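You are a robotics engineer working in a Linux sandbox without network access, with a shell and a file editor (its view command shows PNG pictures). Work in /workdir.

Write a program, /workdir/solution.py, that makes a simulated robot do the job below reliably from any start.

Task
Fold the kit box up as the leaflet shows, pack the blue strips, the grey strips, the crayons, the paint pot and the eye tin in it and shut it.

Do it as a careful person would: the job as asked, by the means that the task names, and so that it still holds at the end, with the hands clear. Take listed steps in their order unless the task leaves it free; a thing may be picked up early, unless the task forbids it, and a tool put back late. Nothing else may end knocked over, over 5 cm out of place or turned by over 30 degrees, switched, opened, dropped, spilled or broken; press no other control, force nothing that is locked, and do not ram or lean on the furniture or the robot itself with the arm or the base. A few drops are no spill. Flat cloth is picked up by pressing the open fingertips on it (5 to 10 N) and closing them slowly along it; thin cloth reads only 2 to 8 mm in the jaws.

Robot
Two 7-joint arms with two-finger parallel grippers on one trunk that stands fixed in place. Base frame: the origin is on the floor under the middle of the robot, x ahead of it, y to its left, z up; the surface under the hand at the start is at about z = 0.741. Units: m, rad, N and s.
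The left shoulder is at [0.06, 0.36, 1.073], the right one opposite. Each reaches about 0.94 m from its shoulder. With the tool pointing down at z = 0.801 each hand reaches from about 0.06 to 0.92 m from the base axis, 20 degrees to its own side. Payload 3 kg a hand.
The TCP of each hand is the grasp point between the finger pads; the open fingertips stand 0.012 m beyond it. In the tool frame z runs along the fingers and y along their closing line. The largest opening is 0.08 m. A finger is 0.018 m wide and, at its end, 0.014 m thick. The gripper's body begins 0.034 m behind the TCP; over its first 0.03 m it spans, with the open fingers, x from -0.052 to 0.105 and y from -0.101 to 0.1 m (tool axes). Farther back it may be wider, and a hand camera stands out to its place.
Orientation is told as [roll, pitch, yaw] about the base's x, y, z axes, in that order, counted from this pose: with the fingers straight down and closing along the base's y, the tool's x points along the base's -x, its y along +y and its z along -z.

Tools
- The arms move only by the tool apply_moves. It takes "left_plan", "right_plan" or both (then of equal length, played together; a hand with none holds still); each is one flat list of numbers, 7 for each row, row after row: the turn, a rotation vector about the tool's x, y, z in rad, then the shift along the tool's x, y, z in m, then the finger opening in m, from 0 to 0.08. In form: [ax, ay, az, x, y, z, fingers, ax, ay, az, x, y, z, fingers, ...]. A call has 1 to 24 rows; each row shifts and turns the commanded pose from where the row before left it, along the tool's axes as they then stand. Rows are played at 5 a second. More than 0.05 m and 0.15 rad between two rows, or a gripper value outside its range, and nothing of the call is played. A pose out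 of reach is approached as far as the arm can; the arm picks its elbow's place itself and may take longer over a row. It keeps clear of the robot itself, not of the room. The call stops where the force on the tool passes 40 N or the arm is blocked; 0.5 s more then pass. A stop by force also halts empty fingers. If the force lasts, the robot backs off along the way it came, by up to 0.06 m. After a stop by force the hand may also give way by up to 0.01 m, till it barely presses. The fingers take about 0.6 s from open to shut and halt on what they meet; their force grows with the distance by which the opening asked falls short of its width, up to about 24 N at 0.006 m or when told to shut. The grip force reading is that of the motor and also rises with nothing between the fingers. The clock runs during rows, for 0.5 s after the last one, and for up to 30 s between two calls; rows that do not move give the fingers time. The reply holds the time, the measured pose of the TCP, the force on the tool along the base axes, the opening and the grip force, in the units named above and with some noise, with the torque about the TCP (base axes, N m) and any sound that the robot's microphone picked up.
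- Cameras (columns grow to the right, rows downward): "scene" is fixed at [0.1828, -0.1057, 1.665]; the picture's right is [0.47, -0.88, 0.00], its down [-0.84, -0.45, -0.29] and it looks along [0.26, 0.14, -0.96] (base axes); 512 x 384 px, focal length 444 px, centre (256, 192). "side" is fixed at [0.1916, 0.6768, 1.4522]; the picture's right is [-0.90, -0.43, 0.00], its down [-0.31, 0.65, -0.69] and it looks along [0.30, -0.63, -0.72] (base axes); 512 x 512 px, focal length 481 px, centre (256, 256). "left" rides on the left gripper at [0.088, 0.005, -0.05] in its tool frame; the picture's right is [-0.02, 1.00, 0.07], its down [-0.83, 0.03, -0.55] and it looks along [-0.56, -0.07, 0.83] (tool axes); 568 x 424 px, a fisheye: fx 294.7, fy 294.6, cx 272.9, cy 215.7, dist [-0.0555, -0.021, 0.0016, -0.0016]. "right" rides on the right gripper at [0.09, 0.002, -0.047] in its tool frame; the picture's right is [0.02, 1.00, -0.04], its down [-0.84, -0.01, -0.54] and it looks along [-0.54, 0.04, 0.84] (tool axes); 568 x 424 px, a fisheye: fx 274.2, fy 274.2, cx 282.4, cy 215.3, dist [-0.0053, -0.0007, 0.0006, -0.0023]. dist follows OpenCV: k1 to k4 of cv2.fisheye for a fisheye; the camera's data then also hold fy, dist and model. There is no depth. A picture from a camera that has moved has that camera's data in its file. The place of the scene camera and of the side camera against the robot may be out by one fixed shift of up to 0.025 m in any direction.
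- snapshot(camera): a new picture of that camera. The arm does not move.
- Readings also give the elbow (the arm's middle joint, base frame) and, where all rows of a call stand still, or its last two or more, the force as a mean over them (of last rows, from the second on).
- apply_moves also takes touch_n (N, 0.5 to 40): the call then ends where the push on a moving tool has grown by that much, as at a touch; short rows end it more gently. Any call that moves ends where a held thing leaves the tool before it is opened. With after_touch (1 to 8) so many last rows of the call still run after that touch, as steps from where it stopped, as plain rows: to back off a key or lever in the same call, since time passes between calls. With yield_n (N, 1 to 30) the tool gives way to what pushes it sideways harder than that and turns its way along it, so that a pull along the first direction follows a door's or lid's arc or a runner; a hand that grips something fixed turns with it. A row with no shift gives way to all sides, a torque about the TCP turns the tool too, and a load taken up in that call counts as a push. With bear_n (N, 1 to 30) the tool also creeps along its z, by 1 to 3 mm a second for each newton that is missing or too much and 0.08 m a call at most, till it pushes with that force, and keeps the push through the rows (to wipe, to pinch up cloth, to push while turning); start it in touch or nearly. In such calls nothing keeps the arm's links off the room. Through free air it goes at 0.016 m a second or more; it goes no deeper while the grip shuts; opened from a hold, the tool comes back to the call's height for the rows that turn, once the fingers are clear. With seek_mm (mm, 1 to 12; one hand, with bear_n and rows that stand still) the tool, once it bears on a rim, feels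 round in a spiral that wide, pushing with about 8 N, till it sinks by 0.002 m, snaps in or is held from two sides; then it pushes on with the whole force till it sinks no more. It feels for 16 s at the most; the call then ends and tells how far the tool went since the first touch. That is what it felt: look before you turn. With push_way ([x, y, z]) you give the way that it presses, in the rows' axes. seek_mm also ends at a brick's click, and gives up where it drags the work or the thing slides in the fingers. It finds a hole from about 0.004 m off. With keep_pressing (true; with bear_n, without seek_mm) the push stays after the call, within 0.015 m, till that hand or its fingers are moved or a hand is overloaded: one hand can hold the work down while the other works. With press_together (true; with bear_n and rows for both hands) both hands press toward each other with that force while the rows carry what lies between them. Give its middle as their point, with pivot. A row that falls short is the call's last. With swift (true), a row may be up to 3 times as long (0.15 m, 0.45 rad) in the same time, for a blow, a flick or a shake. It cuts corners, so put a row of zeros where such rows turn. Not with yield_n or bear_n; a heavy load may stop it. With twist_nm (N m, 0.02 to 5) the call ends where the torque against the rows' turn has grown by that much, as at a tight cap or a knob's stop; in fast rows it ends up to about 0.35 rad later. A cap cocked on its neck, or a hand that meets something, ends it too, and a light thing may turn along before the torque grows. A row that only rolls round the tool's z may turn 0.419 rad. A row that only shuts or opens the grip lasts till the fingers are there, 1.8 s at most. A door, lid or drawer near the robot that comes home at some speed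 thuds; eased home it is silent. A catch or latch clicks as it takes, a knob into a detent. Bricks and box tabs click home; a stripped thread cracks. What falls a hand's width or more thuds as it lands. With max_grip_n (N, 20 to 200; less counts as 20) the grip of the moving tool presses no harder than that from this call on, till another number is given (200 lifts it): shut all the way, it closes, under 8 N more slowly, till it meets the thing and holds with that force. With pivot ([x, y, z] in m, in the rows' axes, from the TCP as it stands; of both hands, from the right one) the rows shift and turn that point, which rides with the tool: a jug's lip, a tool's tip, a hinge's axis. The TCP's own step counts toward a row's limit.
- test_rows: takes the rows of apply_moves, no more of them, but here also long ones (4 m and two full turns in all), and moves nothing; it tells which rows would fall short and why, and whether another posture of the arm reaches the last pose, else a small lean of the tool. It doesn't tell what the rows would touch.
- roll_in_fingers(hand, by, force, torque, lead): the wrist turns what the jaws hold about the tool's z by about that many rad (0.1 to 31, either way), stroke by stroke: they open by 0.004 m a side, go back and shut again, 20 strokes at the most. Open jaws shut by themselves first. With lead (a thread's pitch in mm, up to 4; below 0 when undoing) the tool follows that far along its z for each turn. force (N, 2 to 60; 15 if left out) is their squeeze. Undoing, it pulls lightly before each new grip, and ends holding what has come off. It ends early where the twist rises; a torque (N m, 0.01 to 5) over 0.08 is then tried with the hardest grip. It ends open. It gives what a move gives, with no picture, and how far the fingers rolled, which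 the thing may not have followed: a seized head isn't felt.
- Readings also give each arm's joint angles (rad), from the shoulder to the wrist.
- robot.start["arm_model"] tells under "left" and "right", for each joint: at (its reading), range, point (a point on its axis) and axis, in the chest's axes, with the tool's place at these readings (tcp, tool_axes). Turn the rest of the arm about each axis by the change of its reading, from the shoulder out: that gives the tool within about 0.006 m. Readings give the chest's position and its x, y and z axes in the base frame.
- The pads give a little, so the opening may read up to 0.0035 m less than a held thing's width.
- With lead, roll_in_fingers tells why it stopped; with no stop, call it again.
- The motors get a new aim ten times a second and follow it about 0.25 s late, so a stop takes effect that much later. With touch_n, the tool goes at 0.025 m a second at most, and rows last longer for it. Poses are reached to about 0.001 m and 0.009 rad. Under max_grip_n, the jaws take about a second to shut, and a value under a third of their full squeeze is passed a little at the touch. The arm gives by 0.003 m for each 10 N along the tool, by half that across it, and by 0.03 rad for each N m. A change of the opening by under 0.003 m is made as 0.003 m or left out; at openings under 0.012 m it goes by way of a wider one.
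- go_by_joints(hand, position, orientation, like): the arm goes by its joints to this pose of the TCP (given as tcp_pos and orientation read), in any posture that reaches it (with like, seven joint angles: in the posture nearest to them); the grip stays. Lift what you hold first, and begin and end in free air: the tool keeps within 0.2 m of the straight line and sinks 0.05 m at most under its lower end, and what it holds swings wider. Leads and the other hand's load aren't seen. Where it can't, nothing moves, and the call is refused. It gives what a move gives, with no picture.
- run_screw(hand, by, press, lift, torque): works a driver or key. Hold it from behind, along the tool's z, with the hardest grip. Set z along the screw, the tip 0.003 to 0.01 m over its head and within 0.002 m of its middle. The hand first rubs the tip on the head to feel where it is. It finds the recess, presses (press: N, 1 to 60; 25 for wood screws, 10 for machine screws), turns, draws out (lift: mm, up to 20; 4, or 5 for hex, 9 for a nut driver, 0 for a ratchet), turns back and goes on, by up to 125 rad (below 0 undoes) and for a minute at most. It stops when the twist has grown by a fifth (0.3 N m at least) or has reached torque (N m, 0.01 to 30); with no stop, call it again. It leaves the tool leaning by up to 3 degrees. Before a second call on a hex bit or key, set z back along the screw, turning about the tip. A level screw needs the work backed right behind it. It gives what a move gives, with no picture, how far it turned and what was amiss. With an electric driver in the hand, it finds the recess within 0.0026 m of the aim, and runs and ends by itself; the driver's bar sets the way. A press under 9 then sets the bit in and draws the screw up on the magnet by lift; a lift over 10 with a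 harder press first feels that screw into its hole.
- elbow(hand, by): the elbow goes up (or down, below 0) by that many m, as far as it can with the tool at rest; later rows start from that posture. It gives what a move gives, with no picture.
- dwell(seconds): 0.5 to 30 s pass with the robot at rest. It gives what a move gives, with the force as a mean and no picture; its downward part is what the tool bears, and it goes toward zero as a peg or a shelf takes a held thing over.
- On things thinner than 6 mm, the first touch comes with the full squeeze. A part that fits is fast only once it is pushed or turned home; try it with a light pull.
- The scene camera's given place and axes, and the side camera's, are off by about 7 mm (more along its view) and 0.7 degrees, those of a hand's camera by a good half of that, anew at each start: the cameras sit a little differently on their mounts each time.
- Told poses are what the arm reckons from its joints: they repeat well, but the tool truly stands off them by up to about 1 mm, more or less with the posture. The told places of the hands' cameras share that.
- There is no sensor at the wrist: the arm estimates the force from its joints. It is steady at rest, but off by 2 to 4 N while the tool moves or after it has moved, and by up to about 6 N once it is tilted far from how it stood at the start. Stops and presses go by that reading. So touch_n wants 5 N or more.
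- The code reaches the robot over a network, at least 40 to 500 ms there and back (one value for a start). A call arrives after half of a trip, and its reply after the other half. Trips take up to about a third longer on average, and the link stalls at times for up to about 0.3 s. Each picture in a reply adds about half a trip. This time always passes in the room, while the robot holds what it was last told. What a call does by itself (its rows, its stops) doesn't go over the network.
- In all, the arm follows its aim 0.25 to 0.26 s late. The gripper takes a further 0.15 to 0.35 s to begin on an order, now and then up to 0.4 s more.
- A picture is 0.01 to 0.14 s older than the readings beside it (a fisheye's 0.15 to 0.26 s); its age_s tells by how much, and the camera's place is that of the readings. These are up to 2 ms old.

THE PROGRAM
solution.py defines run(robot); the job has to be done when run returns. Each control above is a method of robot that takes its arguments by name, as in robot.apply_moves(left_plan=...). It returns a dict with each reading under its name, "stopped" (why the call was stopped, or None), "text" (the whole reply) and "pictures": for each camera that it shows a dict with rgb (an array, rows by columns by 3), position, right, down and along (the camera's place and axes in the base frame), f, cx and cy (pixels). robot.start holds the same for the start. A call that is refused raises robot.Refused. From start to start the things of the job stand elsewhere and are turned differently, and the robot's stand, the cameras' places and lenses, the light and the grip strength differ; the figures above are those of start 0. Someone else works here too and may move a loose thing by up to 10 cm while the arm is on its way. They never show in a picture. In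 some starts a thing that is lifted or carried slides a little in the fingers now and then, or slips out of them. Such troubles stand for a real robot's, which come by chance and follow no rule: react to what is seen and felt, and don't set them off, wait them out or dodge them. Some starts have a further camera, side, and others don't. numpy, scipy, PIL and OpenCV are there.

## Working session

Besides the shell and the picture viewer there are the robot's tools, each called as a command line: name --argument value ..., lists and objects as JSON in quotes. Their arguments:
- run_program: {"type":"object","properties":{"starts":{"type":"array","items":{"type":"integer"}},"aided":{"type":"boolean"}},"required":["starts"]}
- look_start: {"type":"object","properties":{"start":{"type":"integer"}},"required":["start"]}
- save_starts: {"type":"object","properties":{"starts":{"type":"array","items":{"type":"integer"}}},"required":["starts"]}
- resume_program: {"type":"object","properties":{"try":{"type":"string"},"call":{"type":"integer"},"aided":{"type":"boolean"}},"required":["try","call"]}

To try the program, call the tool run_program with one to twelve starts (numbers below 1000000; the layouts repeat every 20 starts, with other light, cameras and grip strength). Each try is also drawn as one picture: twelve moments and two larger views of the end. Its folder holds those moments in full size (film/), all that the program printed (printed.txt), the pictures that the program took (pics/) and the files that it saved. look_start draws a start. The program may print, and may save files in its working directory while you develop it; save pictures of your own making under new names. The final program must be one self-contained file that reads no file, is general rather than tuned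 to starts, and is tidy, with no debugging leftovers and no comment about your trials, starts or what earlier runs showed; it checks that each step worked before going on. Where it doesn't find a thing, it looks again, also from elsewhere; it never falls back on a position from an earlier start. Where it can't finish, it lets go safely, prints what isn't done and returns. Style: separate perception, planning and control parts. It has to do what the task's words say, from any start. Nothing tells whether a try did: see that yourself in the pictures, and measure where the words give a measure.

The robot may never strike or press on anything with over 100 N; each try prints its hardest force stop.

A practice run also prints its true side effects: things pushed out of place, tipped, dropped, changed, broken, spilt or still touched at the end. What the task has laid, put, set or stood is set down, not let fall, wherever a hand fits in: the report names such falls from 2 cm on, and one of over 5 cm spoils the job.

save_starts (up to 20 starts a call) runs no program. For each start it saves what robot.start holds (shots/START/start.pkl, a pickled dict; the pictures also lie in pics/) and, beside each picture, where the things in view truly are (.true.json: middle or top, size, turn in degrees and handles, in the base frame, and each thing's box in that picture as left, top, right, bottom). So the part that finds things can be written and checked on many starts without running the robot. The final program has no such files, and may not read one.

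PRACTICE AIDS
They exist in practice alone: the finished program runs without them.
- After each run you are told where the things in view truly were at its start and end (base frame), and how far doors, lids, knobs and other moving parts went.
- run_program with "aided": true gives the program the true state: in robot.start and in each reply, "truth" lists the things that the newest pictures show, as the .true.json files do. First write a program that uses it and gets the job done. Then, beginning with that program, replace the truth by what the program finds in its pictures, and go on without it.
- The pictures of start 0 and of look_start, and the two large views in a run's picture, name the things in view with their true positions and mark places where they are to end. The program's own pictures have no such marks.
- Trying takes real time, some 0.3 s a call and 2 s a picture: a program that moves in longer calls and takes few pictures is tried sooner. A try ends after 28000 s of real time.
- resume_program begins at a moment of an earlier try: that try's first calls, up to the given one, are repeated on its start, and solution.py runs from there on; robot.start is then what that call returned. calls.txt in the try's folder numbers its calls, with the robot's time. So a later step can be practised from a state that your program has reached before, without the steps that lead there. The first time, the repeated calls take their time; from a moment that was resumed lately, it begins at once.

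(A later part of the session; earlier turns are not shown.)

run_program --starts '[101,103,104,105,106,107,108,109,111,113]' --aided true

```text
start 101: the program ran to its end; ended at 1427 s after 673 calls; force stops 1, the hardest at 40 N; side effects: none; picture: runs/077_start101/film.png
truly, at the start (base frame, m): kit box middle [0.488, 0.204, 0.744], turned 28.0 degrees; blue strips middle [0.619, -0.088, 0.76], turned 101.0 degrees; kit box inside top [0.487, 0.205, 0.745], turned 28.0 degrees; grey strips middle [0.532, -0.077, 0.76], turned -82.0 degrees; crayons middle [0.417, -0.106, 0.759], turned 118.0 degrees; paint pot middle [0.477, -0.077, 0.766], turned 59.0 degrees; eye tin middle [0.485, -0.158, 0.761], turned -66.0 degrees; kit box right side middle [0.58, 0.253, 0.744], turned to 0.0 degrees (shut 90.0, open 0.0); kit box right back ear middle [0.533, 0.341, 0.744], turned to 0.0 degrees (shut 90.0, open 0.0); kit box back wall middle [0.44, 0.292, 0.744], turned to -0.0 degrees (shut 90.0, open 0.0); box leaflet middle [0.774, 0.265, 0.875], turned -78.0 degrees; kit box right front ear middle [0.628, 0.163, 0.744], turned to -0.0 degrees (shut 90.0, open 0.0); kit box right lid wing middle [0.477, 0.423, 0.744], turned to 0.0 degrees (shut 90.0, open 0.0); kit box front wall middle [0.535, 0.115, 0.744], turned to -0.0 degrees (shut 90.0, open 0.0); kit box lid middle [0.395, 0.376, 0.744], turned to 0.0 degrees (shut 90.0, open 0.0); kit box left side middle [0.395, 0.154, 0.744], turned to 0.0 degrees (shut 90.0, open 0.0)
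truly, at the end (base frame, m): kit box middle [0.454, 0.215, 0.744], turned 5.0 degrees; blue strips middle [0.401, 0.211, 0.755], turned 95.0 degrees; kit box inside top [0.453, 0.217, 0.745], turned 5.0 degrees; grey strips middle [0.458, 0.219, 0.755], turned -85.0 degrees; crayons middle [0.432, 0.193, 0.774], turned -174.0 degrees; paint pot middle [0.498, 0.239, 0.761], turned 135.0 degrees; eye tin middle [0.428, 0.242, 0.776], turned -81.0 degrees; kit box wall top middle [0.461, 0.142, 0.791], turned to 90.4 degrees (shut 90.0, open 0.0); kit box front wall middle [0.461, 0.138, 0.767], turned to 89.4 degrees (shut 90.0, open 0.0); kit box lid flap middle [0.46, 0.15, 0.776], turned to 88.1 degrees (shut 90.0, open 0.0); kit box inner wall middle [0.46, 0.146, 0.767], turned to 88.8 degrees (shut 90.0, open 0.0); kit box back wall middle [0.446, 0.292, 0.767], turned to 87.2 degrees (shut 90.0, open 0.0); kit box right front ear middle [0.513, 0.147, 0.767], turned to 89.6 degrees (shut 90.0, open 0.0); kit box left front ear middle [0.408, 0.137, 0.767], turned to 89.6 degrees (shut 90.0, open 0.0); kit box right back ear middle [0.502, 0.293, 0.767], turned to 89.4 degrees (shut 90.0, open 0.0); kit box left back ear middle [0.392, 0.283, 0.767], turned to 89.4 degrees (shut 90.0, open 0.0)
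truly, parts that move: kit box right side turns from 90 (shut) to 0 (open) degrees: 0 at the start, 0 to 145.7 on the way, 89.2 at the end; kit box right back ear turns from 90 (shut) to 0 (open) degrees: 0 at the start, -27 to 163.5 on the way, 89.4 at the end; kit box back wall turns from 90 (shut) to 0 (open) degrees: -0 at the start, -1.5 to 90.6 on the way, 87.2 at the end; kit box right front ear turns from 90 (shut) to 0 (open) degrees: -0 at the start, -12.7 to 161.5 on the way, 89.6 at the end; kit box right lid wing turns from 90 (shut) to 0 (open) degrees: 0 at the start, 0 to 161.6 on the way, 93 at the end; kit box front wall turns from 90 (shut) to 0 (open) degrees: -0 at the start, -0 to 90.6 on the way, 89.4 at the end; kit box lid turns from 90 (shut) to 0 (open) degrees: 0 at the start, -2.9 to 91.2 on the way, 91.2 at the end; kit box left side turns from 90 (shut) to 0 (open) degrees: 0 at the start, 0 to 145.1 on the way, 89.3 at the end

start 103: the program ran to its end; ended at 1319 s after 633 calls; force stops 0; side effects: none; picture: runs/077_start103/film.png
truly, at the start (base frame, m): kit box middle [0.448, 0.242, 0.751], turned 37.0 degrees; blue strips middle [0.544, -0.056, 0.766], turned 117.0 degrees; kit box inside top [0.447, 0.243, 0.752], turned 37.0 degrees; grey strips middle [0.585, -0.016, 0.766], turned 112.0 degrees; crayons middle [0.421, -0.088, 0.766], turned 119.0 degrees; paint pot middle [0.469, -0.025, 0.774], turned 151.0 degrees; eye tin middle [0.508, -0.127, 0.769], turned 130.0 degrees; packing board middle [0.514, -0.073, 0.753], turned -69.0 degrees; kit box right side middle [0.533, 0.304, 0.751], turned to -0.0 degrees (shut 90.0, open 0.0); kit box back wall middle [0.388, 0.322, 0.751],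 turned to -0.0 degrees (shut 90.0, open 0.0); kit box right back ear middle [0.473, 0.384, 0.751], turned to 0.0 degrees (shut 90.0, open 0.0); kit box front wall middle [0.508, 0.161, 0.751], turned to -0.0 degrees (shut 90.0, open 0.0); kit box right front ear middle [0.593, 0.222, 0.751], turned to -0.0 degrees (shut 90.0, open 0.0); kit box lid middle [0.332, 0.398, 0.751], turned to -0.0 degrees (shut 90.0, open 0.0); kit box right lid wing middle [0.406, 0.457, 0.751], turned to 0.0 degrees (shut 90.0, open 0.0); kit box left side middle [0.364, 0.179, 0.751], turned to 0.0 degrees (shut 90.0, open 0.0)
truly, at the end (base frame, m): kit box middle [0.449, 0.23, 0.751], turned 10.0 degrees; blue strips middle [0.399, 0.223, 0.762], turned 100.0 degrees; kit box inside top [0.449, 0.232, 0.752], turned 10.0 degrees; grey strips middle [0.452, 0.232, 0.762], turned 100.0 degrees; crayons middle [0.427, 0.204, 0.78], turned -170.0 degrees; paint pot middle [0.493, 0.257, 0.77], turned -128.0 degrees; eye tin middle [0.419, 0.256, 0.783], turned 120.0 degrees; kit box wall top middle [0.462, 0.158, 0.798], turned to 93.6 degrees (shut 90.0, open 0.0); kit box front wall middle [0.462, 0.154, 0.774], turned to 89.4 degrees (shut 90.0, open 0.0); kit box lid flap middle [0.46, 0.166, 0.78], turned to 87.3 degrees (shut 90.0, open 0.0); kit box inner wall middle [0.461, 0.161, 0.774], turned to 85.5 degrees (shut 90.0, open 0.0); kit box back wall middle [0.436, 0.307, 0.774], turned to 87.3 degrees (shut 90.0, open 0.0); kit box right front ear middle [0.513, 0.167, 0.774], turned to 89.6 degrees (shut 90.0, open 0.0); kit box left front ear middle [0.41, 0.149, 0.774], turned to 89.6 degrees (shut 90.0, open 0.0); kit box right back ear middle [0.491, 0.312, 0.774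], turned to 89.4 degrees (shut 90.0, open 0.0); kit box left back ear middle [0.382, 0.293, 0.774], turned to 89.4 degrees (shut 90.0, open 0.0)
truly, parts that move: kit box right side turns from 90 (shut) to 0 (open) degrees: -0 at the start, -0 to 144.7 on the way, 89.3 at the end; kit box back wall turns from 90 (shut) to 0 (open) degrees: -0 at the start, -0.5 to 90.6 on the way, 87.3 at the end; kit box right back ear turns from 90 (shut) to 0 (open) degrees: 0 at the start, -24.1 to 162.8 on the way, 89.4 at the end; kit box front wall turns from 90 (shut) to 0 (open) degrees: -0 at the start, -0 to 90.6 on the way, 89.4 at the end; kit box right front ear turns from 90 (shut) to 0 (open) degrees: -0 at the start, -10.8 to 162.3 on the way, 89.6 at the end; kit box lid turns from 90 (shut) to 0 (open) degrees: -0 at the start, -1.5 to 92.2 on the way, 92.2 at the end; kit box right lid wing turns from 90 (shut) to 0 (open) degrees: 0 at the start, 0 to 159.5 on the way, 91.6 at the end; kit box left side turns from 90 (shut) to 0 (open) degrees: 0 at the start, 0 to 145.1 on the way, 89.7 at the end

start 104: the program ran to its end; ended at 1349 s after 649 calls; force stops 0; side effects: none; picture: runs/077_start104/film.png
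truly, at the start (base frame, m): kit box middle [0.528, 0.122, 0.742], turned -19.0 degrees; blue strips middle [0.536, -0.227, 0.759], turned 56.0 degrees; kit box inside top [0.528, 0.123, 0.744], turned -19.0 degrees; grey strips middle [0.585, -0.242, 0.759], turned -128.0 degrees; crayons middle [0.394, -0.184, 0.758], turned 67.0 degrees; paint pot middle [0.456, -0.173, 0.767], turned -32.0 degrees; eye tin middle [0.445, -0.259, 0.76], turned -79.0 degrees; packing board middle [0.489, -0.218, 0.745], turned -110.0 degrees; box leaflet middle [0.816, 0.095, 0.874], turned -95.0 degrees; kit box right back ear middle [0.659, 0.183, 0.742], turned to 0.0 degrees (shut 90.0, open 0.0); kit box right side middle [0.628, 0.088, 0.742], turned to 0.0 degrees (shut 90.0, open 0.0); kit box right lid wing middle [0.681, 0.279, 0.742], turned to 0.0 degrees (shut 90.0, open 0.0); kit box back wall middle [0.56, 0.217, 0.742], turned to -0.0 degrees (shut 90.0, open 0.0); kit box lid middle [0.59, 0.307, 0.742], turned to 0.0 degrees (shut 90.0, open 0.0); kit box right front ear middle [0.595, -0.009, 0.742], turned to -0.0 degrees (shut 90.0, open 0.0); kit box left back ear middle [0.46, 0.25, 0.742], turned to 0.0 degrees (shut 90.0, open 0.0)
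truly, at the end (base frame, m): kit box middle [0.501, 0.12, 0.742], turned 0.0 degrees; blue strips middle [0.451, 0.128, 0.754], turned 89.0 degrees; kit box inside top [0.501, 0.122, 0.744], turned 0.0 degrees; grey strips middle [0.505, 0.129, 0.754], turned -90.0 degrees; crayons middle [0.48, 0.112, 0.772], turned 179.0 degrees; paint pot middle [0.546, 0.146, 0.761], turned 38.0 degrees; eye tin middle [0.477, 0.16, 0.774], turned -100.0 degrees; kit box wall top middle [0.5, 0.047, 0.789], turned to 93.9 degrees (shut 90.0, open 0.0); kit box front wall middle [0.5, 0.044, 0.766], turned to 89.4 degrees (shut 90.0, open 0.0); kit box lid flap middle [0.5, 0.055, 0.773], turned to 87.7 degrees (shut 90.0, open 0.0); kit box inner wall middle [0.5, 0.051, 0.766], turned to 85.2 degrees (shut 90.0, open 0.0); kit box right front ear middle [0.552, 0.047, 0.766], turned to 89.6 degrees (shut 90.0, open 0.0); kit box left front ear middle [0.448, 0.047, 0.766], turned to 89.6 degrees (shut 90.0, open 0.0); kit box back wall middle [0.501, 0.198, 0.766], turned to 87.2 degrees (shut 90.0, open 0.0); kit box left back ear middle [0.446, 0.194, 0.766], turned to 89.4 degrees (shut 90.0, open 0.0); kit box right back ear middle [0.556, 0.194, 0.766], turned to 89.4 degrees (shut 90.0, open 0.0)
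truly, parts that move: kit box right back ear turns from 90 (shut) to 0 (open) degrees: 0 at the start, -24 to 162.1 on the way, 89.4 at the end; kit box right side turns from 90 (shut) to 0 (open) degrees: 0 at the start, 0 to 144.6 on the way, 89.7 at the end; kit box right lid wing turns from 90 (shut) to 0 (open) degrees: 0 at the start, 0 to 162.2 on the way, 93.2 at the end; kit box back wall turns from 90 (shut) to 0 (open) degrees: -0 at the start, -0.6 to 90.6 on the way, 87.2 at the end; kit box lid turns from 90 (shut) to 0 (open) degrees: 0 at the start, -1.9 to 91.7 on the way, 91.7 at the end; kit box right front ear turns from 90 (shut) to 0 (open) degrees: -0 at the start, -10.8 to 165.7 on the way, 89.6 at the end; kit box left back ear turns from 90 (shut) to 0 (open) degrees: 0 at the start, -13.3 to 161.8 on the way, 89.4 at the end; kit box lid flap turns from 90 (shut) to 0 (open) degrees: 0 at the start, 0 to 121.2 on the way, 87.7 at the end

start 105: the program ran to its end; ended at 1384 s after 655 calls; force stops 0; side effects: none; picture: runs/077_start105/film.png
truly, at the start (base frame, m): kit box middle [0.512, 0.174, 0.733], turned 20.0 degrees; blue strips middle [0.595, -0.072, 0.748], turned 117.0 degrees; kit box inside top [0.511, 0.176, 0.734], turned 20.0 degrees; grey strips middle [0.551, -0.121, 0.748], turned -69.0 degrees; crayons middle [0.416, -0.165, 0.749], turned 114.0 degrees; paint pot middle [0.453, -0.098, 0.757], turned 35.0 degrees; eye tin middle [0.495, -0.164, 0.75], turned 164.0 degrees; kit box back wall middle [0.477, 0.268, 0.733], turned to -0.0 degrees (shut 90.0, open 0.0); kit box right side middle [0.61, 0.211, 0.733], turned to 0.0 degrees (shut 90.0, open 0.0); kit box right back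 ear middle [0.575, 0.304, 0.733], turned to 0.0 degrees (shut 90.0, open 0.0); kit box left side middle [0.413, 0.138, 0.733], turned to 0.0 degrees (shut 90.0, open 0.0); kit box front wall middle [0.546, 0.08, 0.733], turned to -0.0 degrees (shut 90.0, open 0.0); kit box left back ear middle [0.379, 0.231, 0.733], turned to 0.0 degrees (shut 90.0, open 0.0); kit box wall top middle [0.556, 0.055, 0.733], turned to -0.0 degrees (shut 90.0, open 0.0); kit box lid middle [0.444, 0.357, 0.733], turned to 0.0 degrees (shut 90.0, open 0.0); kit box right front ear middle [0.646, 0.115, 0.733], turned to -0.0 degrees (shut 90.0, open 0.0)
truly, at the end (base frame, m): kit box middle [0.454, 0.21, 0.733], turned 2.0 degrees; blue strips middle [0.403, 0.211, 0.743], turned 92.0 degrees; kit box inside top [0.454, 0.212, 0.734], turned 2.0 degrees; grey strips middle [0.459, 0.214, 0.743], turned -89.0 degrees; crayons middle [0.427, 0.19, 0.761], turned -178.0 degrees; paint pot middle [0.5, 0.232, 0.752], turned 106.0 degrees; eye tin middle [0.43, 0.241, 0.762], turned 146.0 degrees; kit box wall top middle [0.457, 0.137, 0.78], turned to 88.2 degrees (shut 90.0, open 0.0); kit box front wall middle [0.457, 0.134, 0.757], turned to 89.4 degrees (shut 90.0, open 0.0); kit box lid flap middle [0.457, 0.145, 0.764], turned to 87.7 degrees (shut 90.0, open 0.0); kit box inner wall middle [0.457, 0.141, 0.757], turned to 90.9 degrees (shut 90.0, open 0.0); kit box back wall middle [0.452, 0.288, 0.757], turned to 87.2 degrees (shut 90.0, open 0.0); kit box right front ear middle [0.509, 0.139, 0.757], turned to 89.6 degrees (shut 90.0, open 0.0); kit box left front ear middle [0.404, 0.135, 0.757], turned to 89.6 degrees (shut 90.0, open 0.0); kit box right back ear middle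 [0.507, 0.286, 0.757], turned to 89.4 degrees (shut 90.0, open 0.0); kit box left back ear middle [0.396, 0.282, 0.757], turned to 89.4 degrees (shut 90.0, open 0.0)
truly, parts that move: kit box back wall turns from 90 (shut) to 0 (open) degrees: -0 at the start, -1.2 to 90.6 on the way, 87.2 at the end; kit box right side turns from 90 (shut) to 0 (open) degrees: 0 at the start, 0 to 144.9 on the way, 89.2 at the end; kit box right back ear turns from 90 (shut) to 0 (open) degrees: 0 at the start, -24.7 to 163.1 on the way, 89.4 at the end; kit box left side turns from 90 (shut) to 0 (open) degrees: 0 at the start, 0 to 144.3 on the way, 89.2 at the end; kit box front wall turns from 90 (shut) to 0 (open) degrees: -0 at the start, -0 to 90.6 on the way, 89.4 at the end; kit box left back ear turns from 90 (shut) to 0 (open) degrees: 0 at the start, -10.2 to 162.8 on the way, 89.4 at the end; kit box wall top turns from 90 (shut) to 0 (open) degrees: -0 at the start, -0.1 to 89.8 on the way, 88.2 at the end; kit box lid turns from 90 (shut) to 0 (open) degrees: 0 at the start, -0.4 to 91.7 on the way, 91.6 at the end

start 106: the program ran to its end; ended at 1304 s after 642 calls; force stops 2, the hardest at 40 N; side effects: none; picture: runs/077_start106/film.png
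truly, at the start (base frame, m): kit box middle [0.492, 0.129, 0.733], turned -15.0 degrees; blue strips middle [0.542, -0.157, 0.748], turned 90.0 degrees; kit box inside top [0.493, 0.131, 0.734], turned -15.0 degrees; grey strips middle [0.491, -0.186, 0.748], turned -83.0 degrees; crayons middle [0.352, -0.188, 0.748], turned 92.0 degrees; paint pot middle [0.404, -0.16, 0.755], turned 153.0 degrees; eye tin middle [0.432, -0.223, 0.75], turned 38.0 degrees; packing board middle [0.445, -0.19, 0.735], turned -91.0 degrees; box leaflet middle [0.766, 0.141, 0.864], turned -96.0 degrees; kit box back wall middle [0.518, 0.226, 0.733], turned to -0.0 degrees (shut 90.0, open 0.0); kit box right back ear middle [0.62, 0.199, 0.733], turned to 0.0 degrees (shut 90.0, open 0.0); kit box right side middle [0.594, 0.102, 0.733], turned to 0.0 degrees (shut 90.0, open 0.0); kit box inner wall middle [0.453, -0.019, 0.733], turned to 0.0 degrees (shut 90.0, open 0.0); kit box lid middle [0.543, 0.318, 0.733], turned to 0.0 degrees (shut 90.0, open 0.0); kit box right lid wing middle [0.635, 0.296, 0.733], turned to 0.0 degrees (shut 90.0, open 0.0); kit box left back ear middle [0.417, 0.253, 0.733], turned to 0.0 degrees (shut 90.0, open 0.0)
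truly, at the end (base frame, m): kit box middle [0.449, 0.149, 0.733], turned 0.0 degrees; blue strips middle [0.398, 0.151, 0.744], turned 89.0 degrees; kit box inside top [0.449, 0.151, 0.734], turned 0.0 degrees; grey strips middle [0.449, 0.15, 0.744], turned -91.0 degrees; crayons middle [0.426, 0.129, 0.761], turned -180.0 degrees; paint pot middle [0.497, 0.166, 0.75], turned -136.0 degrees; eye tin middle [0.426, 0.177, 0.764], turned 18.0 degrees; kit box wall top middle [0.449, 0.076, 0.78], turned to 92.0 degrees (shut 90.0, open 0.0); kit box front wall middle [0.449, 0.073, 0.757], turned to 89.4 degrees (shut 90.0, open 0.0); kit box lid flap middle [0.449, 0.084, 0.764], turned to 87.9 degrees (shut 90.0, open 0.0); kit box inner wall middle [0.449, 0.08, 0.756], turned to 87.1 degrees (shut 90.0, open 0.0); kit box right front ear middle [0.501, 0.076, 0.757], turned to 89.6 degrees (shut 90.0, open 0.0); kit box back wall middle [0.45, 0.227, 0.757], turned to 87.2 degrees (shut 90.0, open 0.0); kit box left front ear middle [0.396, 0.076, 0.757], turned to 89.6 degrees (shut 90.0, open 0.0); kit box left back ear middle [0.394, 0.223, 0.757], turned to 89.4 degrees (shut 90.0, open 0.0); kit box right back ear middle [0.505, 0.223, 0.757], turned to 89.4 degrees (shut 90.0, open 0.0)
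truly, parts that move: kit box back wall turns from 90 (shut) to 0 (open) degrees: -0 at the start, -0.7 to 90.6 on the way, 87.2 at the end; kit box right back ear turns from 90 (shut) to 0 (open) degrees: 0 at the start, -25.9 to 162.6 on the way, 89.4 at the end; kit box right side turns from 90 (shut) to 0 (open) degrees: 0 at the start, 0 to 145.3 on the way, 89.4 at the end; kit box inner wall turns from 90 (shut) to 0 (open) degrees: 0 at the start, 0 to 106.6 on the way, 87.1 at the end; kit box lid turns from 90 (shut) to 0 (open) degrees: 0 at the start, -2.2 to 91.4 on the way, 91.4 at the end; kit box right lid wing turns from 90 (shut) to 0 (open) degrees: 0 at the start, 0 to 160.1 on the way, 91.8 at the end; kit box left back ear turns from 90 (shut) to 0 (open) degrees: 0 at the start, -10.4 to 162.7 on the way, 89.4 at the end; kit box left side turns from 90 (shut) to 0 (open) degrees: 0 at the start, 0 to 144.3 on the way, 89.5 at the end

start 107: the program ran to its end; ended at 1328 s after 660 calls; force stops 1, the hardest at 40 N; side effects: none; picture: runs/077_start107/film.png
truly, at the start (base frame, m): kit box middle [0.462, 0.212, 0.747], turned -4.0 degrees; blue strips middle [0.59, -0.084, 0.763], turned -85.0 degrees; kit box inside top [0.462, 0.213, 0.749], turned -4.0 degrees; grey strips middle [0.533, -0.088, 0.763], turned 85.0 degrees; crayons middle [0.408, -0.099, 0.763], turned 88.0 degrees; paint pot middle [0.462, -0.067, 0.771], turned 87.0 degrees; eye tin middle [0.47, -0.125, 0.765], turned 0.0 degrees; box leaflet middle [0.776, 0.261, 0.879], turned -88.0 degrees; kit box right back ear middle [0.574, 0.303, 0.747], turned to 0.0 degrees (shut 90.0, open 0.0); kit box right lid wing middle [0.571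, 0.402, 0.747], turned to 0.0 degrees (shut 90.0, open 0.0); kit box right side middle [0.567, 0.204, 0.747], turned to 0.0 degrees (shut 90.0, open 0.0); kit box back wall middle [0.47, 0.312, 0.747], turned to -0.0 degrees (shut 90.0, open 0.0); kit box lid middle [0.477, 0.406, 0.747], turned to 0.0 degrees (shut 90.0, open 0.0); packing board middle [0.508, -0.097, 0.75], turned -89.0 degrees; kit box right front ear middle [0.559, 0.102, 0.747], turned to -0.0 degrees (shut 90.0, open 0.0); kit box lid flap middle [0.483, 0.497, 0.747], turned to 0.0 degrees (shut 90.0, open 0.0)
truly, at the end (base frame, m): kit box middle [0.455, 0.2, 0.747], turned 0.0 degrees; blue strips middle [0.404, 0.212, 0.759], turned -89.0 degrees; kit box inside top [0.455, 0.202, 0.749], turned 0.0 degrees; grey strips middle [0.461, 0.213, 0.759], turned 90.0 degrees; crayons middle [0.431, 0.196, 0.778], turned 180.0 degrees; paint pot middle [0.502, 0.234, 0.766], turned 157.0 degrees; eye tin middle [0.433, 0.24, 0.78], turned -21.0 degrees; kit box wall top middle [0.455, 0.127, 0.795], turned to 86.9 degrees (shut 90.0, open 0.0); kit box lid flap middle [0.455, 0.135, 0.781], turned to 88.4 degrees (shut 90.0, open 0.0); kit box front wall middle [0.455, 0.124, 0.771], turned to 89.4 degrees (shut 90.0, open 0.0); kit box inner wall middle [0.455, 0.131, 0.772], turned to 92.2 degrees (shut 90.0, open 0.0); kit box left front ear middle [0.403, 0.127, 0.771], turned to 89.6 degrees (shut 90.0, open 0.0); kit box right front ear middle [0.508, 0.127, 0.771], turned to 89.6 degrees (shut 90.0, open 0.0); kit box back wall middle [0.456, 0.278, 0.771], turned to 87.2 degrees (shut 90.0, open 0.0); kit box left back ear middle [0.4, 0.274, 0.771], turned to 89.4 degrees (shut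 90.0, open 0.0); kit box right back ear middle [0.511, 0.274, 0.771], turned to 89.4 degrees (shut 90.0, open 0.0)
truly, parts that move: kit box right back ear turns from 90 (shut) to 0 (open) degrees: 0 at the start, -27.1 to 164.3 on the way, 89.4 at the end; kit box right lid wing turns from 90 (shut) to 0 (open) degrees: 0 at the start, 0 to 159.9 on the way, 91.7 at the end; kit box right side turns from 90 (shut) to 0 (open) degrees: 0 at the start, 0 to 145.8 on the way, 89.2 at the end; kit box back wall turns from 90 (shut) to 0 (open) degrees: -0 at the start, -1 to 90.6 on the way, 87.2 at the end; kit box lid turns from 90 (shut) to 0 (open) degrees: 0 at the start, -1.4 to 90.8 on the way, 90.8 at the end; kit box right front ear turns from 90 (shut) to 0 (open) degrees: -0 at the start, -12.8 to 162.7 on the way, 89.6 at the end; kit box lid flap turns from 90 (shut) to 0 (open) degrees: 0 at the start, 0 to 122.7 on the way, 88.4 at the end; kit box left side turns from 90 (shut) to 0 (open) degrees: 0 at the start, 0 to 144.8 on the way, 89.1 at the end

start 108: the program ran to its end; ended at 1343 s after 622 calls; force stops 0; side effects: none; picture: runs/077_start108/film.png
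truly, at the start (base frame, m): kit box middle [0.477, 0.191, 0.742], turned 21.0 degrees; blue strips middle [0.613, -0.076, 0.757], turned 99.0 degrees; kit box inside top [0.476, 0.192, 0.744], turned 21.0 degrees; grey strips middle [0.556, -0.108, 0.757], turned 95.0 degrees; crayons middle [0.431, -0.088, 0.757], turned 98.0 degrees; paint pot middle [0.478, -0.015, 0.766], turned -66.0 degrees; eye tin middle [0.502, -0.148, 0.76], turned 137.0 degrees; kit box right side middle [0.575, 0.229, 0.742], turned to 0.0 degrees (shut 90.0, open 0.0); kit box right back ear middle [0.538, 0.322, 0.742], turned to 0.0 degrees (shut 90.0, open 0.0); kit box back wall middle [0.44, 0.284, 0.742], turned to -0.0 degrees (shut 90.0, open 0.0); kit box right front ear middle [0.612, 0.134, 0.742], turned to -0.0 degrees (shut 90.0, open 0.0); kit box front wall middle [0.514, 0.097, 0.742], turned to -0.0 degrees (shut 90.0, open 0.0); kit box wall top middle [0.523, 0.072, 0.742], turned to -0.0 degrees (shut 90.0, open 0.0); kit box left side middle [0.379, 0.152, 0.742], turned to 0.0 degrees (shut 90.0, open 0.0); box leaflet middle [0.79, 0.209, 0.873], turned -98.0 degrees; kit box right lid wing middle [0.493, 0.41, 0.742], turned to 0.0 degrees (shut 90.0, open 0.0)
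truly, at the end (base frame, m): kit box middle [0.454, 0.221, 0.742], turned 6.0 degrees; blue strips middle [0.403, 0.215, 0.752], turned 96.0 degrees; kit box inside top [0.453, 0.223, 0.744], turned 6.0 degrees; grey strips middle [0.459, 0.224, 0.752], turned 96.0 degrees; crayons middle [0.434, 0.2, 0.769], turned -173.0 degrees; paint pot middle [0.497, 0.245, 0.761], turned 10.0 degrees; eye tin middle [0.428, 0.249, 0.772], turned 123.0 degrees; kit box wall top middle [0.462, 0.148, 0.789], turned to 93.8 degrees (shut 90.0, open 0.0); kit box front wall middle [0.462, 0.145, 0.766], turned to 89.4 degrees (shut 90.0, open 0.0); kit box lid flap middle [0.461, 0.156, 0.772], turned to 87.3 degrees (shut 90.0, open 0.0); kit box inner wall middle [0.461, 0.152, 0.765], turned to 85.3 degrees (shut 90.0, open 0.0); kit box back wall middle [0.445, 0.298, 0.766], turned to 87.3 degrees (shut 90.0, open 0.0); kit box left front ear middle [0.41, 0.142, 0.766], turned to 89.6 degrees (shut 90.0, open 0.0); kit box right front ear middle [0.514, 0.154, 0.766], turned to 89.6 degrees (shut 90.0, open 0.0); kit box right back ear middle [0.5, 0.3, 0.766], turned to 89.4 degrees (shut 90.0, open 0.0); kit box left back ear middle [0.391, 0.288, 0.766], turned to 89.4 degrees (shut 90.0, open 0.0)
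truly, parts that move: kit box right side turns from 90 (shut) to 0 (open) degrees: 0 at the start, 0 to 145.2 on the way, 89.3 at the end; kit box right back ear turns from 90 (shut) to 0 (open) degrees: 0 at the start, -25.6 to 162.9 on the way, 89.4 at the end; kit box back wall turns from 90 (shut) to 0 (open) degrees: -0 at the start, -0.5 to 90.6 on the way, 87.3 at the end; kit box right front ear turns from 90 (shut) to 0 (open) degrees: -0 at the start, -11.8 to 162.9 on the way, 89.6 at the end; kit box front wall turns from 90 (shut) to 0 (open) degrees: -0 at the start, -0 to 90.6 on the way, 89.4 at the end; kit box wall top turns from 90 (shut) to 0 (open) degrees: -0 at the start, -0 to 97.7 on the way, 93.8 at the end; kit box left side turns from 90 (shut) to 0 (open) degrees: 0 at the start, 0 to 144.8 on the way, 89.7 at the end; kit box right lid wing turns from 90 (shut) to 0 (open) degrees: 0 at the start, 0 to 160.3 on the way, 92.1 at the end

start 109: the program ran to its end; ended at 1359 s after 640 calls; force stops 0; side effects: none; picture: runs/077_start109/film.png
truly, at the start (base frame, m): kit box middle [0.469, 0.206, 0.736], turned 2.0 degrees; blue strips middle [0.585, -0.092, 0.753], turned -117.0 degrees; kit box inside top [0.469, 0.208, 0.738], turned 2.0 degrees; grey strips middle [0.522, -0.122, 0.753], turned 80.0 degrees; crayons middle [0.401, -0.08, 0.752], turned 76.0 degrees; paint pot middle [0.485, -0.036, 0.761], turned 158.0 degrees; eye tin middle [0.454, -0.134, 0.755], turned -14.0 degrees; kit box right back ear middle [0.57, 0.31, 0.736], turned to 0.0 degrees (shut 90.0, open 0.0); kit box back wall middle [0.465, 0.306, 0.736], turned to -0.0 degrees (shut 90.0, open 0.0); kit box right side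 middle [0.574, 0.21, 0.736], turned to 0.0 degrees (shut 90.0, open 0.0); box leaflet middle [0.75, 0.218, 0.868], turned -87.0 degrees; packing board middle [0.492, -0.098, 0.739], turned -101.0 degrees; kit box right lid wing middle [0.556, 0.408, 0.736], turned to 0.0 degrees (shut 90.0, open 0.0); kit box lid middle [0.461, 0.401, 0.736], turned to 0.0 degrees (shut 90.0, open 0.0); kit box left back ear middle [0.36, 0.302, 0.736], turned to 0.0 degrees (shut 90.0, open 0.0); kit box front wall middle [0.473, 0.106, 0.736], turned to -0.0 degrees (shut 90.0, open 0.0)
truly, at the end (base frame, m): kit box middle [0.45, 0.226, 0.736], turned -6.0 degrees; blue strips middle [0.398, 0.232, 0.747], turned -96.0 degrees; kit box inside top [0.45, 0.228, 0.738], turned -6.0 degrees; grey strips middle [0.451, 0.227, 0.747], turned 84.0 degrees; crayons middle [0.422, 0.207, 0.766], turned 174.0 degrees; paint pot middle [0.498, 0.24, 0.755], turned -138.0 degrees; eye tin middle [0.427, 0.257, 0.768], turned -40.0 degrees; kit box wall top middle [0.442, 0.153, 0.783], turned to 93.8 degrees (shut 90.0, open 0.0); kit box front wall middle [0.441, 0.15, 0.76], turned to 89.4 degrees (shut 90.0, open 0.0); kit box lid flap middle [0.443, 0.161, 0.768], turned to 88.0 degrees (shut 90.0, open 0.0); kit box inner wall middle [0.442, 0.157, 0.76], turned to 85.3 degrees (shut 90.0, open 0.0); kit box back wall middle [0.458, 0.304, 0.76], turned to 87.2 degrees (shut 90.0, open 0.0); kit box right front ear middle [0.494, 0.148, 0.76], turned to 89.6 degrees (shut 90.0, open 0.0); kit box left front ear middle [0.39, 0.159, 0.76], turned to 89.6 degrees (shut 90.0, open 0.0); kit box right back ear middle [0.512, 0.293, 0.76], turned to 89.4 degrees (shut 90.0, open 0.0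); kit box left back ear middle [0.403, 0.305, 0.76], turned to 89.4 degrees (shut 90.0, open 0.0)
truly, parts that move: kit box right back ear turns from 90 (shut) to 0 (open) degrees: 0 at the start, -25.4 to 163 on the way, 89.4 at the end; kit box back wall turns from 90 (shut) to 0 (open) degrees: -0 at the start, -1.6 to 90.6 on the way, 87.2 at the end; kit box right side turns from 90 (shut) to 0 (open) degrees: 0 at the start, 0 to 145.1 on the way, 89.6 at the end; kit box right lid wing turns from 90 (shut) to 0 (open) degrees: 0 at the start, 0 to 160.4 on the way, 92.7 at the end; kit box lid turns from 90 (shut) to 0 (open) degrees: 0 at the start, -3.3 to 91.3 on the way, 91.3 at the end; kit box left back ear turns from 90 (shut) to 0 (open) degrees: 0 at the start, -11.1 to 163 on the way, 89.4 at the end; kit box front wall turns from 90 (shut) to 0 (open) degrees: -0 at the start, -0 to 90.5 on the way, 89.4 at the end; kit box left side turns from 90 (shut) to 0 (open) degrees: 0 at the start, 0 to 144.9 on the way, 89.7 at the end

start 111: the program ran to its end; ended at 1322 s after 634 calls; force stops 0; side effects: none; picture: runs/077_start111/film.png
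truly, at the start (base frame, m): kit box middle [0.522, 0.118, 0.748], turned -11.0 degrees; blue strips middle [0.477, -0.178, 0.763], turned 111.0 degrees; kit box inside top [0.523, 0.12, 0.749], turned -11.0 degrees; grey strips middle [0.546, -0.16, 0.763], turned 87.0 degrees; crayons middle [0.347, -0.171, 0.763], turned 78.0 degrees; paint pot middle [0.415, -0.11, 0.773], turned 67.0 degrees; eye tin middle [0.415, -0.187, 0.766], turned 104.0 degrees; packing board middle [0.444, -0.17, 0.751], turned -95.0 degrees; kit box back wall middle [0.541, 0.217, 0.748], turned to -0.0 degrees (shut 90.0, open 0.0); kit box left back ear middle [0.438, 0.236, 0.748], turned to 0.0 degrees (shut 90.0, open 0.0); kit box right back ear middle [0.644, 0.197, 0.748], turned to 0.0 degrees (shut 90.0, open 0.0); kit box lid middle [0.558, 0.31, 0.748], turned to 0.0 degrees (shut 90.0, open 0.0); kit box left side middle [0.419, 0.138, 0.748], turned to 0.0 degrees (shut 90.0, open 0.0); kit box right side middle [0.626, 0.099, 0.748], turned to 0.0 degrees (shut 90.0, open 0.0); box leaflet middle [0.775, 0.121, 0.879], turned -102.0 degrees; kit box left lid wing middle [0.465, 0.331, 0.748], turned to 0.0 degrees (shut 90.0, open 0.0)
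truly, at the end (base frame, m): kit box middle [0.455, 0.151, 0.748], turned 0.0 degrees; blue strips middle [0.403, 0.151, 0.758], turned 90.0 degrees; kit box inside top [0.455, 0.153, 0.749], turned 0.0 degrees; grey strips middle [0.453, 0.152, 0.758], turned 90.0 degrees; crayons middle [0.429, 0.13, 0.775], turned 180.0 degrees; paint pot middle [0.503, 0.17, 0.768], turned 134.0 degrees; eye tin middle [0.428, 0.182, 0.778], turned 84.0 degrees; kit box wall top middle [0.455, 0.078, 0.795], turned to 93.8 degrees (shut 90.0, open 0.0); kit box front wall middle [0.455, 0.075, 0.772], turned to 89.4 degrees (shut 90.0, open 0.0); kit box lid flap middle [0.455, 0.086, 0.778], turned to 87.6 degrees (shut 90.0, open 0.0); kit box inner wall middle [0.455, 0.082, 0.771], turned to 85.3 degrees (shut 90.0, open 0.0); kit box back wall middle [0.455, 0.229, 0.772], turned to 87.2 degrees (shut 90.0, open 0.0); kit box right front ear middle [0.508, 0.078, 0.772], turned to 89.6 degrees (shut 90.0, open 0.0); kit box left front ear middle [0.403, 0.078, 0.772], turned to 89.6 degrees (shut 90.0, open 0.0); kit box left back ear middle [0.4, 0.225, 0.772], turned to 89.4 degrees (shut 90.0, open 0.0); kit box right back ear middle [0.51, 0.225, 0.772], turned to 89.4 degrees (shut 90.0, open 0.0)
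truly, parts that move: kit box back wall turns from 90 (shut) to 0 (open) degrees: -0 at the start, -0.4 to 90.6 on the way, 87.2 at the end; kit box left back ear turns from 90 (shut) to 0 (open) degrees: 0 at the start, -12 to 162.8 on the way, 89.4 at the end; kit box right back ear turns from 90 (shut) to 0 (open) degrees: 0 at the start, -24.7 to 163.2 on the way, 89.4 at the end; kit box lid turns from 90 (shut) to 0 (open) degrees: 0 at the start, -0.7 to 91.8 on the way, 91.8 at the end; kit box left side turns from 90 (shut) to 0 (open) degrees: 0 at the start, 0 to 145.3 on the way, 89.7 at the end; kit box right side turns from 90 (shut) to 0 (open) degrees: 0 at the start, 0 to 144.9 on the way, 89.4 at the end; kit box left lid wing turns from 90 (shut) to 0 (open) degrees: 0 at the start, 0 to 159.1 on the way, 91.4 at the end; kit box right lid wing turns from 90 (shut) to 0 (open) degrees: 0 at the start, 0 to 160.3 on the way, 92.1 at the end

start 113: the program ran to its end; ended at 1417 s after 633 calls; force stops 0; side effects: none; picture: runs/077_start113/film.png
truly, at the start (base frame, m): kit box middle [0.513, 0.2, 0.746], turned 25.0 degrees; blue strips middle [0.601, -0.058, 0.763], turned 82.0 degrees; kit box inside top [0.512, 0.202, 0.748], turned 25.0 degrees; grey strips middle [0.552, -0.088, 0.763], turned 80.0 degrees; crayons middle [0.415, -0.123, 0.762], turned 84.0 degrees; paint pot middle [0.489, -0.033, 0.769], turned 51.0 degrees; eye tin middle [0.495, -0.118, 0.763], turned 66.0 degrees; kit box back wall middle [0.47, 0.291, 0.746], turned to -0.0 degrees (shut 90.0, open 0.0); kit box right back ear middle [0.566, 0.335, 0.746], turned to 0.0 degrees (shut 90.0, open 0.0); kit box right side middle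 [0.608, 0.245, 0.746], turned to 0.0 degrees (shut 90.0, open 0.0); packing board middle [0.513, -0.099, 0.749], turned -85.0 degrees; kit box lid middle [0.43, 0.377, 0.746], turned to 0.0 degrees (shut 90.0, open 0.0); kit box left back ear middle [0.376, 0.246, 0.746], turned to 0.0 degrees (shut 90.0, open 0.0); kit box left side middle [0.418, 0.156, 0.746], turned to 0.0 degrees (shut 90.0, open 0.0); kit box right lid wing middle [0.515, 0.42, 0.746], turned to 0.0 degrees (shut 90.0, open 0.0); box leaflet middle [0.763, 0.244, 0.878], turned -80.0 degrees
truly, at the end (base frame, m): kit box middle [0.454, 0.21, 0.746], turned 2.0 degrees; blue strips middle [0.404, 0.212, 0.758], turned 92.0 degrees; kit box inside top [0.454, 0.211, 0.748], turned 2.0 degrees; grey strips middle [0.457, 0.21, 0.758], turned 92.0 degrees; crayons middle [0.434, 0.19, 0.776], turned -178.0 degrees; paint pot middle [0.496, 0.23, 0.764], turned 121.0 degrees; eye tin middle [0.428, 0.239, 0.777], turned 47.0 degrees; kit box wall top middle [0.456, 0.136, 0.794], turned to 89.9 degrees (shut 90.0, open 0.0); kit box front wall middle [0.456, 0.133, 0.77], turned to 89.4 degrees (shut 90.0, open 0.0); kit box lid flap middle [0.456, 0.144, 0.777], turned to 87.6 degrees (shut 90.0, open 0.0); kit box inner wall middle [0.456, 0.14, 0.77], turned to 89.3 degrees (shut 90.0, open 0.0); kit box back wall middle [0.451, 0.287, 0.77], turned to 87.3 degrees (shut 90.0, open 0.0); kit box right front ear middle [0.509, 0.138, 0.77], turned to 89.6 degrees (shut 90.0, open 0.0); kit box left front ear middle [0.404, 0.134, 0.77], turned to 89.6 degrees (shut 90.0, open 0.0); kit box right back ear middle [0.507, 0.285, 0.77], turned to 89.4 degrees (shut 90.0, open 0.0); kit box left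 back ear middle [0.396, 0.281, 0.77], turned to 89.4 degrees (shut 90.0, open 0.0)
truly, parts that move: kit box back wall turns from 90 (shut) to 0 (open) degrees: -0 at the start, -0.5 to 90.7 on the way, 87.3 at the end; kit box right back ear turns from 90 (shut) to 0 (open) degrees: 0 at the start, -26.1 to 163.4 on the way, 89.4 at the end; kit box right side turns from 90 (shut) to 0 (open) degrees: 0 at the start, 0 to 145.4 on the way, 89.3 at the end; kit box lid turns from 90 (shut) to 0 (open) degrees: 0 at the start, -1.6 to 91.9 on the way, 91.9 at the end; kit box left back ear turns from 90 (shut) to 0 (open) degrees: 0 at the start, -10.1 to 165.9 on the way, 89.4 at the end; kit box left side turns from 90 (shut) to 0 (open) degrees: 0 at the start, 0 to 144.3 on the way, 89.3 at the end; kit box right lid wing turns from 90 (shut) to 0 (open) degrees: 0 at the start, 0 to 160.4 on the way, 92.6 at the end; kit box left lid wing turns from 90 (shut) to 0 (open) degrees: 0 at the start, 0 to 159.6 on the way, 91.7 at the end
```

```bash
cd /workdir && ./sy 077 | cut -c1-200; for d in runs/077*; do echo "${d:5} $(grep '^== end' $d/log.txt | tr -d "':{}," | cut -c8-)"; done
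```

```text
--- 077_start101
1 #311 lift_flap<fold_flap | r[-124.3,184.4,18.1] F[1,-1,0] g0.0 | H[0,2,6] | l=-0 nw=7 | box[5, 1, 0] y1 STOP 40 N
1   SAY crease the lid's flaps: stopped in row 4 (left hand): the force on the tool passed its limit at 40 N (the readings are from 
1   SAY crease the lid's flaps: the card's rim is not to be felt
--- 077_start104
1   SAY shut the lid: a hand did not get to where it was sent
--- 077_start105
1   SAY pack the crayons: it has slipped out of the jaws
--- 077_start106
1 #74 press<lift_flap | r[-139.7,-62.3,0.6] F[1,1,0] g0.0 | H[0,0,1] | box[4, 0, -1] y0 STOP 40 N
1   SAY fold the sides up: stopped in row 3 (left hand): the force on the tool passed its limit at 40 N (the readings are from after
1 #141 ease_off<release | r[-51.2,-22.2,3.3] F[1,-1,0] g79.4 STOP 40 N
--- 077_start107
1   SAY pack the blue strips: it has moved
1 #624 lower_lid<shut | r[2.1,-88.7,45.2] F[0,-1,3] g58.8 | BW=91 l=27 | box[2, -7, -1] y0 | blue[-49,3,12,-90,0] | grey[6,3,12,90,0
1   SAY shut the lid: stopped in row 18 (right hand): the force on the tool passed its limit at 40 N (the readings are from after th
--- 077_start109
1   SAY pack the grey strips: it has moved
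--- 077_start111
1   SAY pack the paint pot: it has moved
077_start101 673 1426.5 fs 89 fbe 89 BW 87 ffe 90 fw 93 FW 89 l 91 ns 89 nbe 89 nfe 90 nw 92 WT 90 IW 89 t 88
077_start103 633 1317.8 fs 89 BW 87 fbe 89 FW 89 ffe 90 l 92 fw 92 ns 90 WT 94 nfe 90 nbe 89 IW 86 t 87 nw 92
077_start104 649 1349.0 fbe 89 fs 90 fw 93 BW 87 l 92 ffe 90 nbe 89 t 88 nw 91 ns 90 nfe 90 FW 89 IW 85 WT 94
077_start105 655 1383.3 BW 87 fs 89 fbe 89 ns 89 FW 89 nbe 89 WT 88 l 92 ffe 90 fw 92 nw 91 nfe 90 IW 91 t 88
077_start106 642 1303.3 BW 87 fbe 89 fs 89 IW 87 l 91 fw 92 nbe 89 ns 90 nw 93 nfe 90 WT 92 FW 89 t 88 ffe 90
077_start107 660 1327.3 fbe 89 fw 92 fs 89 BW 87 l 91 ffe 90 t 88 ns 89 nbe 89 FW 89 WT 87 nfe 90 IW 92 nw 91
077_start108 622 1342.4 fs 89 fbe 89 BW 87 ffe 90 FW 89 WT 94 ns 90 fw 92 nbe 89 l 92 nw 92 IW 85 nfe 90 t 87
077_start109 640 1358.8 fbe 89 BW 87 fs 90 fw 93 l 91 nbe 89 FW 89 ns 90 nfe 90 WT 94 IW 85 t 88 nw 91 ffe 90
077_start111 634 1321.1 BW 87 nbe 89 fbe 89 l 92 ns 90 fs 89 nw 91 fw 92 nfe 90 IW 85 WT 94 FW 89 t 88 ffe 90
077_start113 633 1415.6 BW 87 fbe 89 fs 89 l 92 nbe 89 ns 89 fw 93 nw 92 FW 89 WT 90 IW 89 nfe 90 t 88 ffe 90
```

```bash
cd /workdir; cp -r src src_077; for s in 104 107; do sed -n '/^== 12/,$p' runs/077_start$s/log.txt | grep -v "FIT\|swing" | sed -n '5,/SAY/p' | sed 's/| \(blue\|grey\|crayons\|paint\|eye\)\[[^]]*\] *//g' | cut -c1-170; echo; done; sed -n '/^#68 /,/^#74 /p' runs/077_start106/log.txt | grep -v FIT | cut -c1-140
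```

```text
#604 touch<land | r[-0.0,-64.7,56.3] F[0,1,1] g60.0 | touch
#605 press<bear_down | r[0.2,-61.9,51.2] F[-1,5,20] g60.0 | IW=88 WT=92
#606 lower_lid<shut | l[17.9,229.3,66.3] F[-1,2,-1] g66.0 | H[-1,5,20]
#607 lower_lid<shut | l[17.7,78.7,76.9] F[-1,2,0] g66.0 | H[1,5,17] | BW=80 fbe=89 l=4 | box[0, -14, 1] y-1 
#608 lower_lid<shut | l[18.9,58.3,76.1] F[-2,4,2] g66.0 | H[0,5,20] | BW=91 l=14
#609 wait<lower_lid | IW=86 | box[0, -16, 0] y-1
#610 ease_off<release | r[-0.1,-64.6,35.8] F[0,1,0] g60.0 | BW=88 l=4 | box[0, -27, -1] y0 
#611 lower_lid<shut | r[2.8,-89.3,45.9] F[1,-12,28] g60.0 | BW=91 l=24 nfe=91 | box[3, -9, -1] y0 
#612 lower_lid<shut | r[2.8,-89.3,45.9] F[1,-11,28] g60.0
#613 lower_lid<shut | r[2.8,-89.2,45.9] F[1,-11,28] g60.0
  SAY shut the lid: a hand did not get to where it was sent

#617 touch<land | r[-0.1,-63.9,53.2] F[-1,1,2] g58.8 | touch
#618 press<bear_down | r[0.7,-62.2,51.0] F[-4,3,21] g58.8 | WT=86
#619 lower_lid<shut | l[18.0,229.8,66.8] F[0,3,1] g66.1 | H[-2,6,21]
#620 lower_lid<shut | l[18.1,78.8,77.0] F[1,4,1] g66.1 | H[-1,4,17] | BW=79 l=3 | box[1, -20, 0] y0 
#621 lower_lid<shut | l[18.5,57.4,75.8] F[-1,3,1] g66.1 | H[0,3,9] | BW=90 fbe=90 l=5 | box[1, -25, 0] y0 
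#623 ease_off<release | r[-0.4,-67.9,27.5] F[0,0,1] g58.8 | BW=87 | box[1, -29, -1] y0 
#624 lower_lid<shut | r[2.1,-88.7,45.2] F[0,-1,3] g58.8 | BW=91 l=27 | box[2, -7, -1] y0 | STOP the force on the tool passed its limit at 40 N
  SAY shut the lid: stopped in row 18 (right hand): the force on the tool passed its limit at 40 N (the readings are from after the stop); the commanded pose is now the m

#68 find_rim<lift_flap | r[-149.2,-62.1,40.7] F[1,0,2] g0.0 | H[-5,5,30]
#69 lower<find_rim | r[-148.8,-62.4,8.8] F[0,0,2] g0.0 | H[-4,3,28]
#70 find_rim<lift_flap | r[-148.8,-62.3,1.8] F[1,0,2] g0.0 | H[-5,3,30]
#71 touch<find_rim | r[-143.0,-62.1,1.9] F[0,0,-2] g0.0 | H[-4,3,30] | touch
#72 shift<find_rim | r[-143.1,-62.2,1.9] F[0,0,-2] g0.0 | H[-4,3,30]
#73 touch<find_rim | r[-144.0,-62.5,0.5] F[0,0,0] g0.0 | H[-4,3,30] | touch
#74 press<lift_flap | r[-139.7,-62.3,0.6] F[1,1,0] g0.0 | H[0,0,1] | box[4, 0, -1] y0 | STOP the force on the tool passed its limit at 40 N
```

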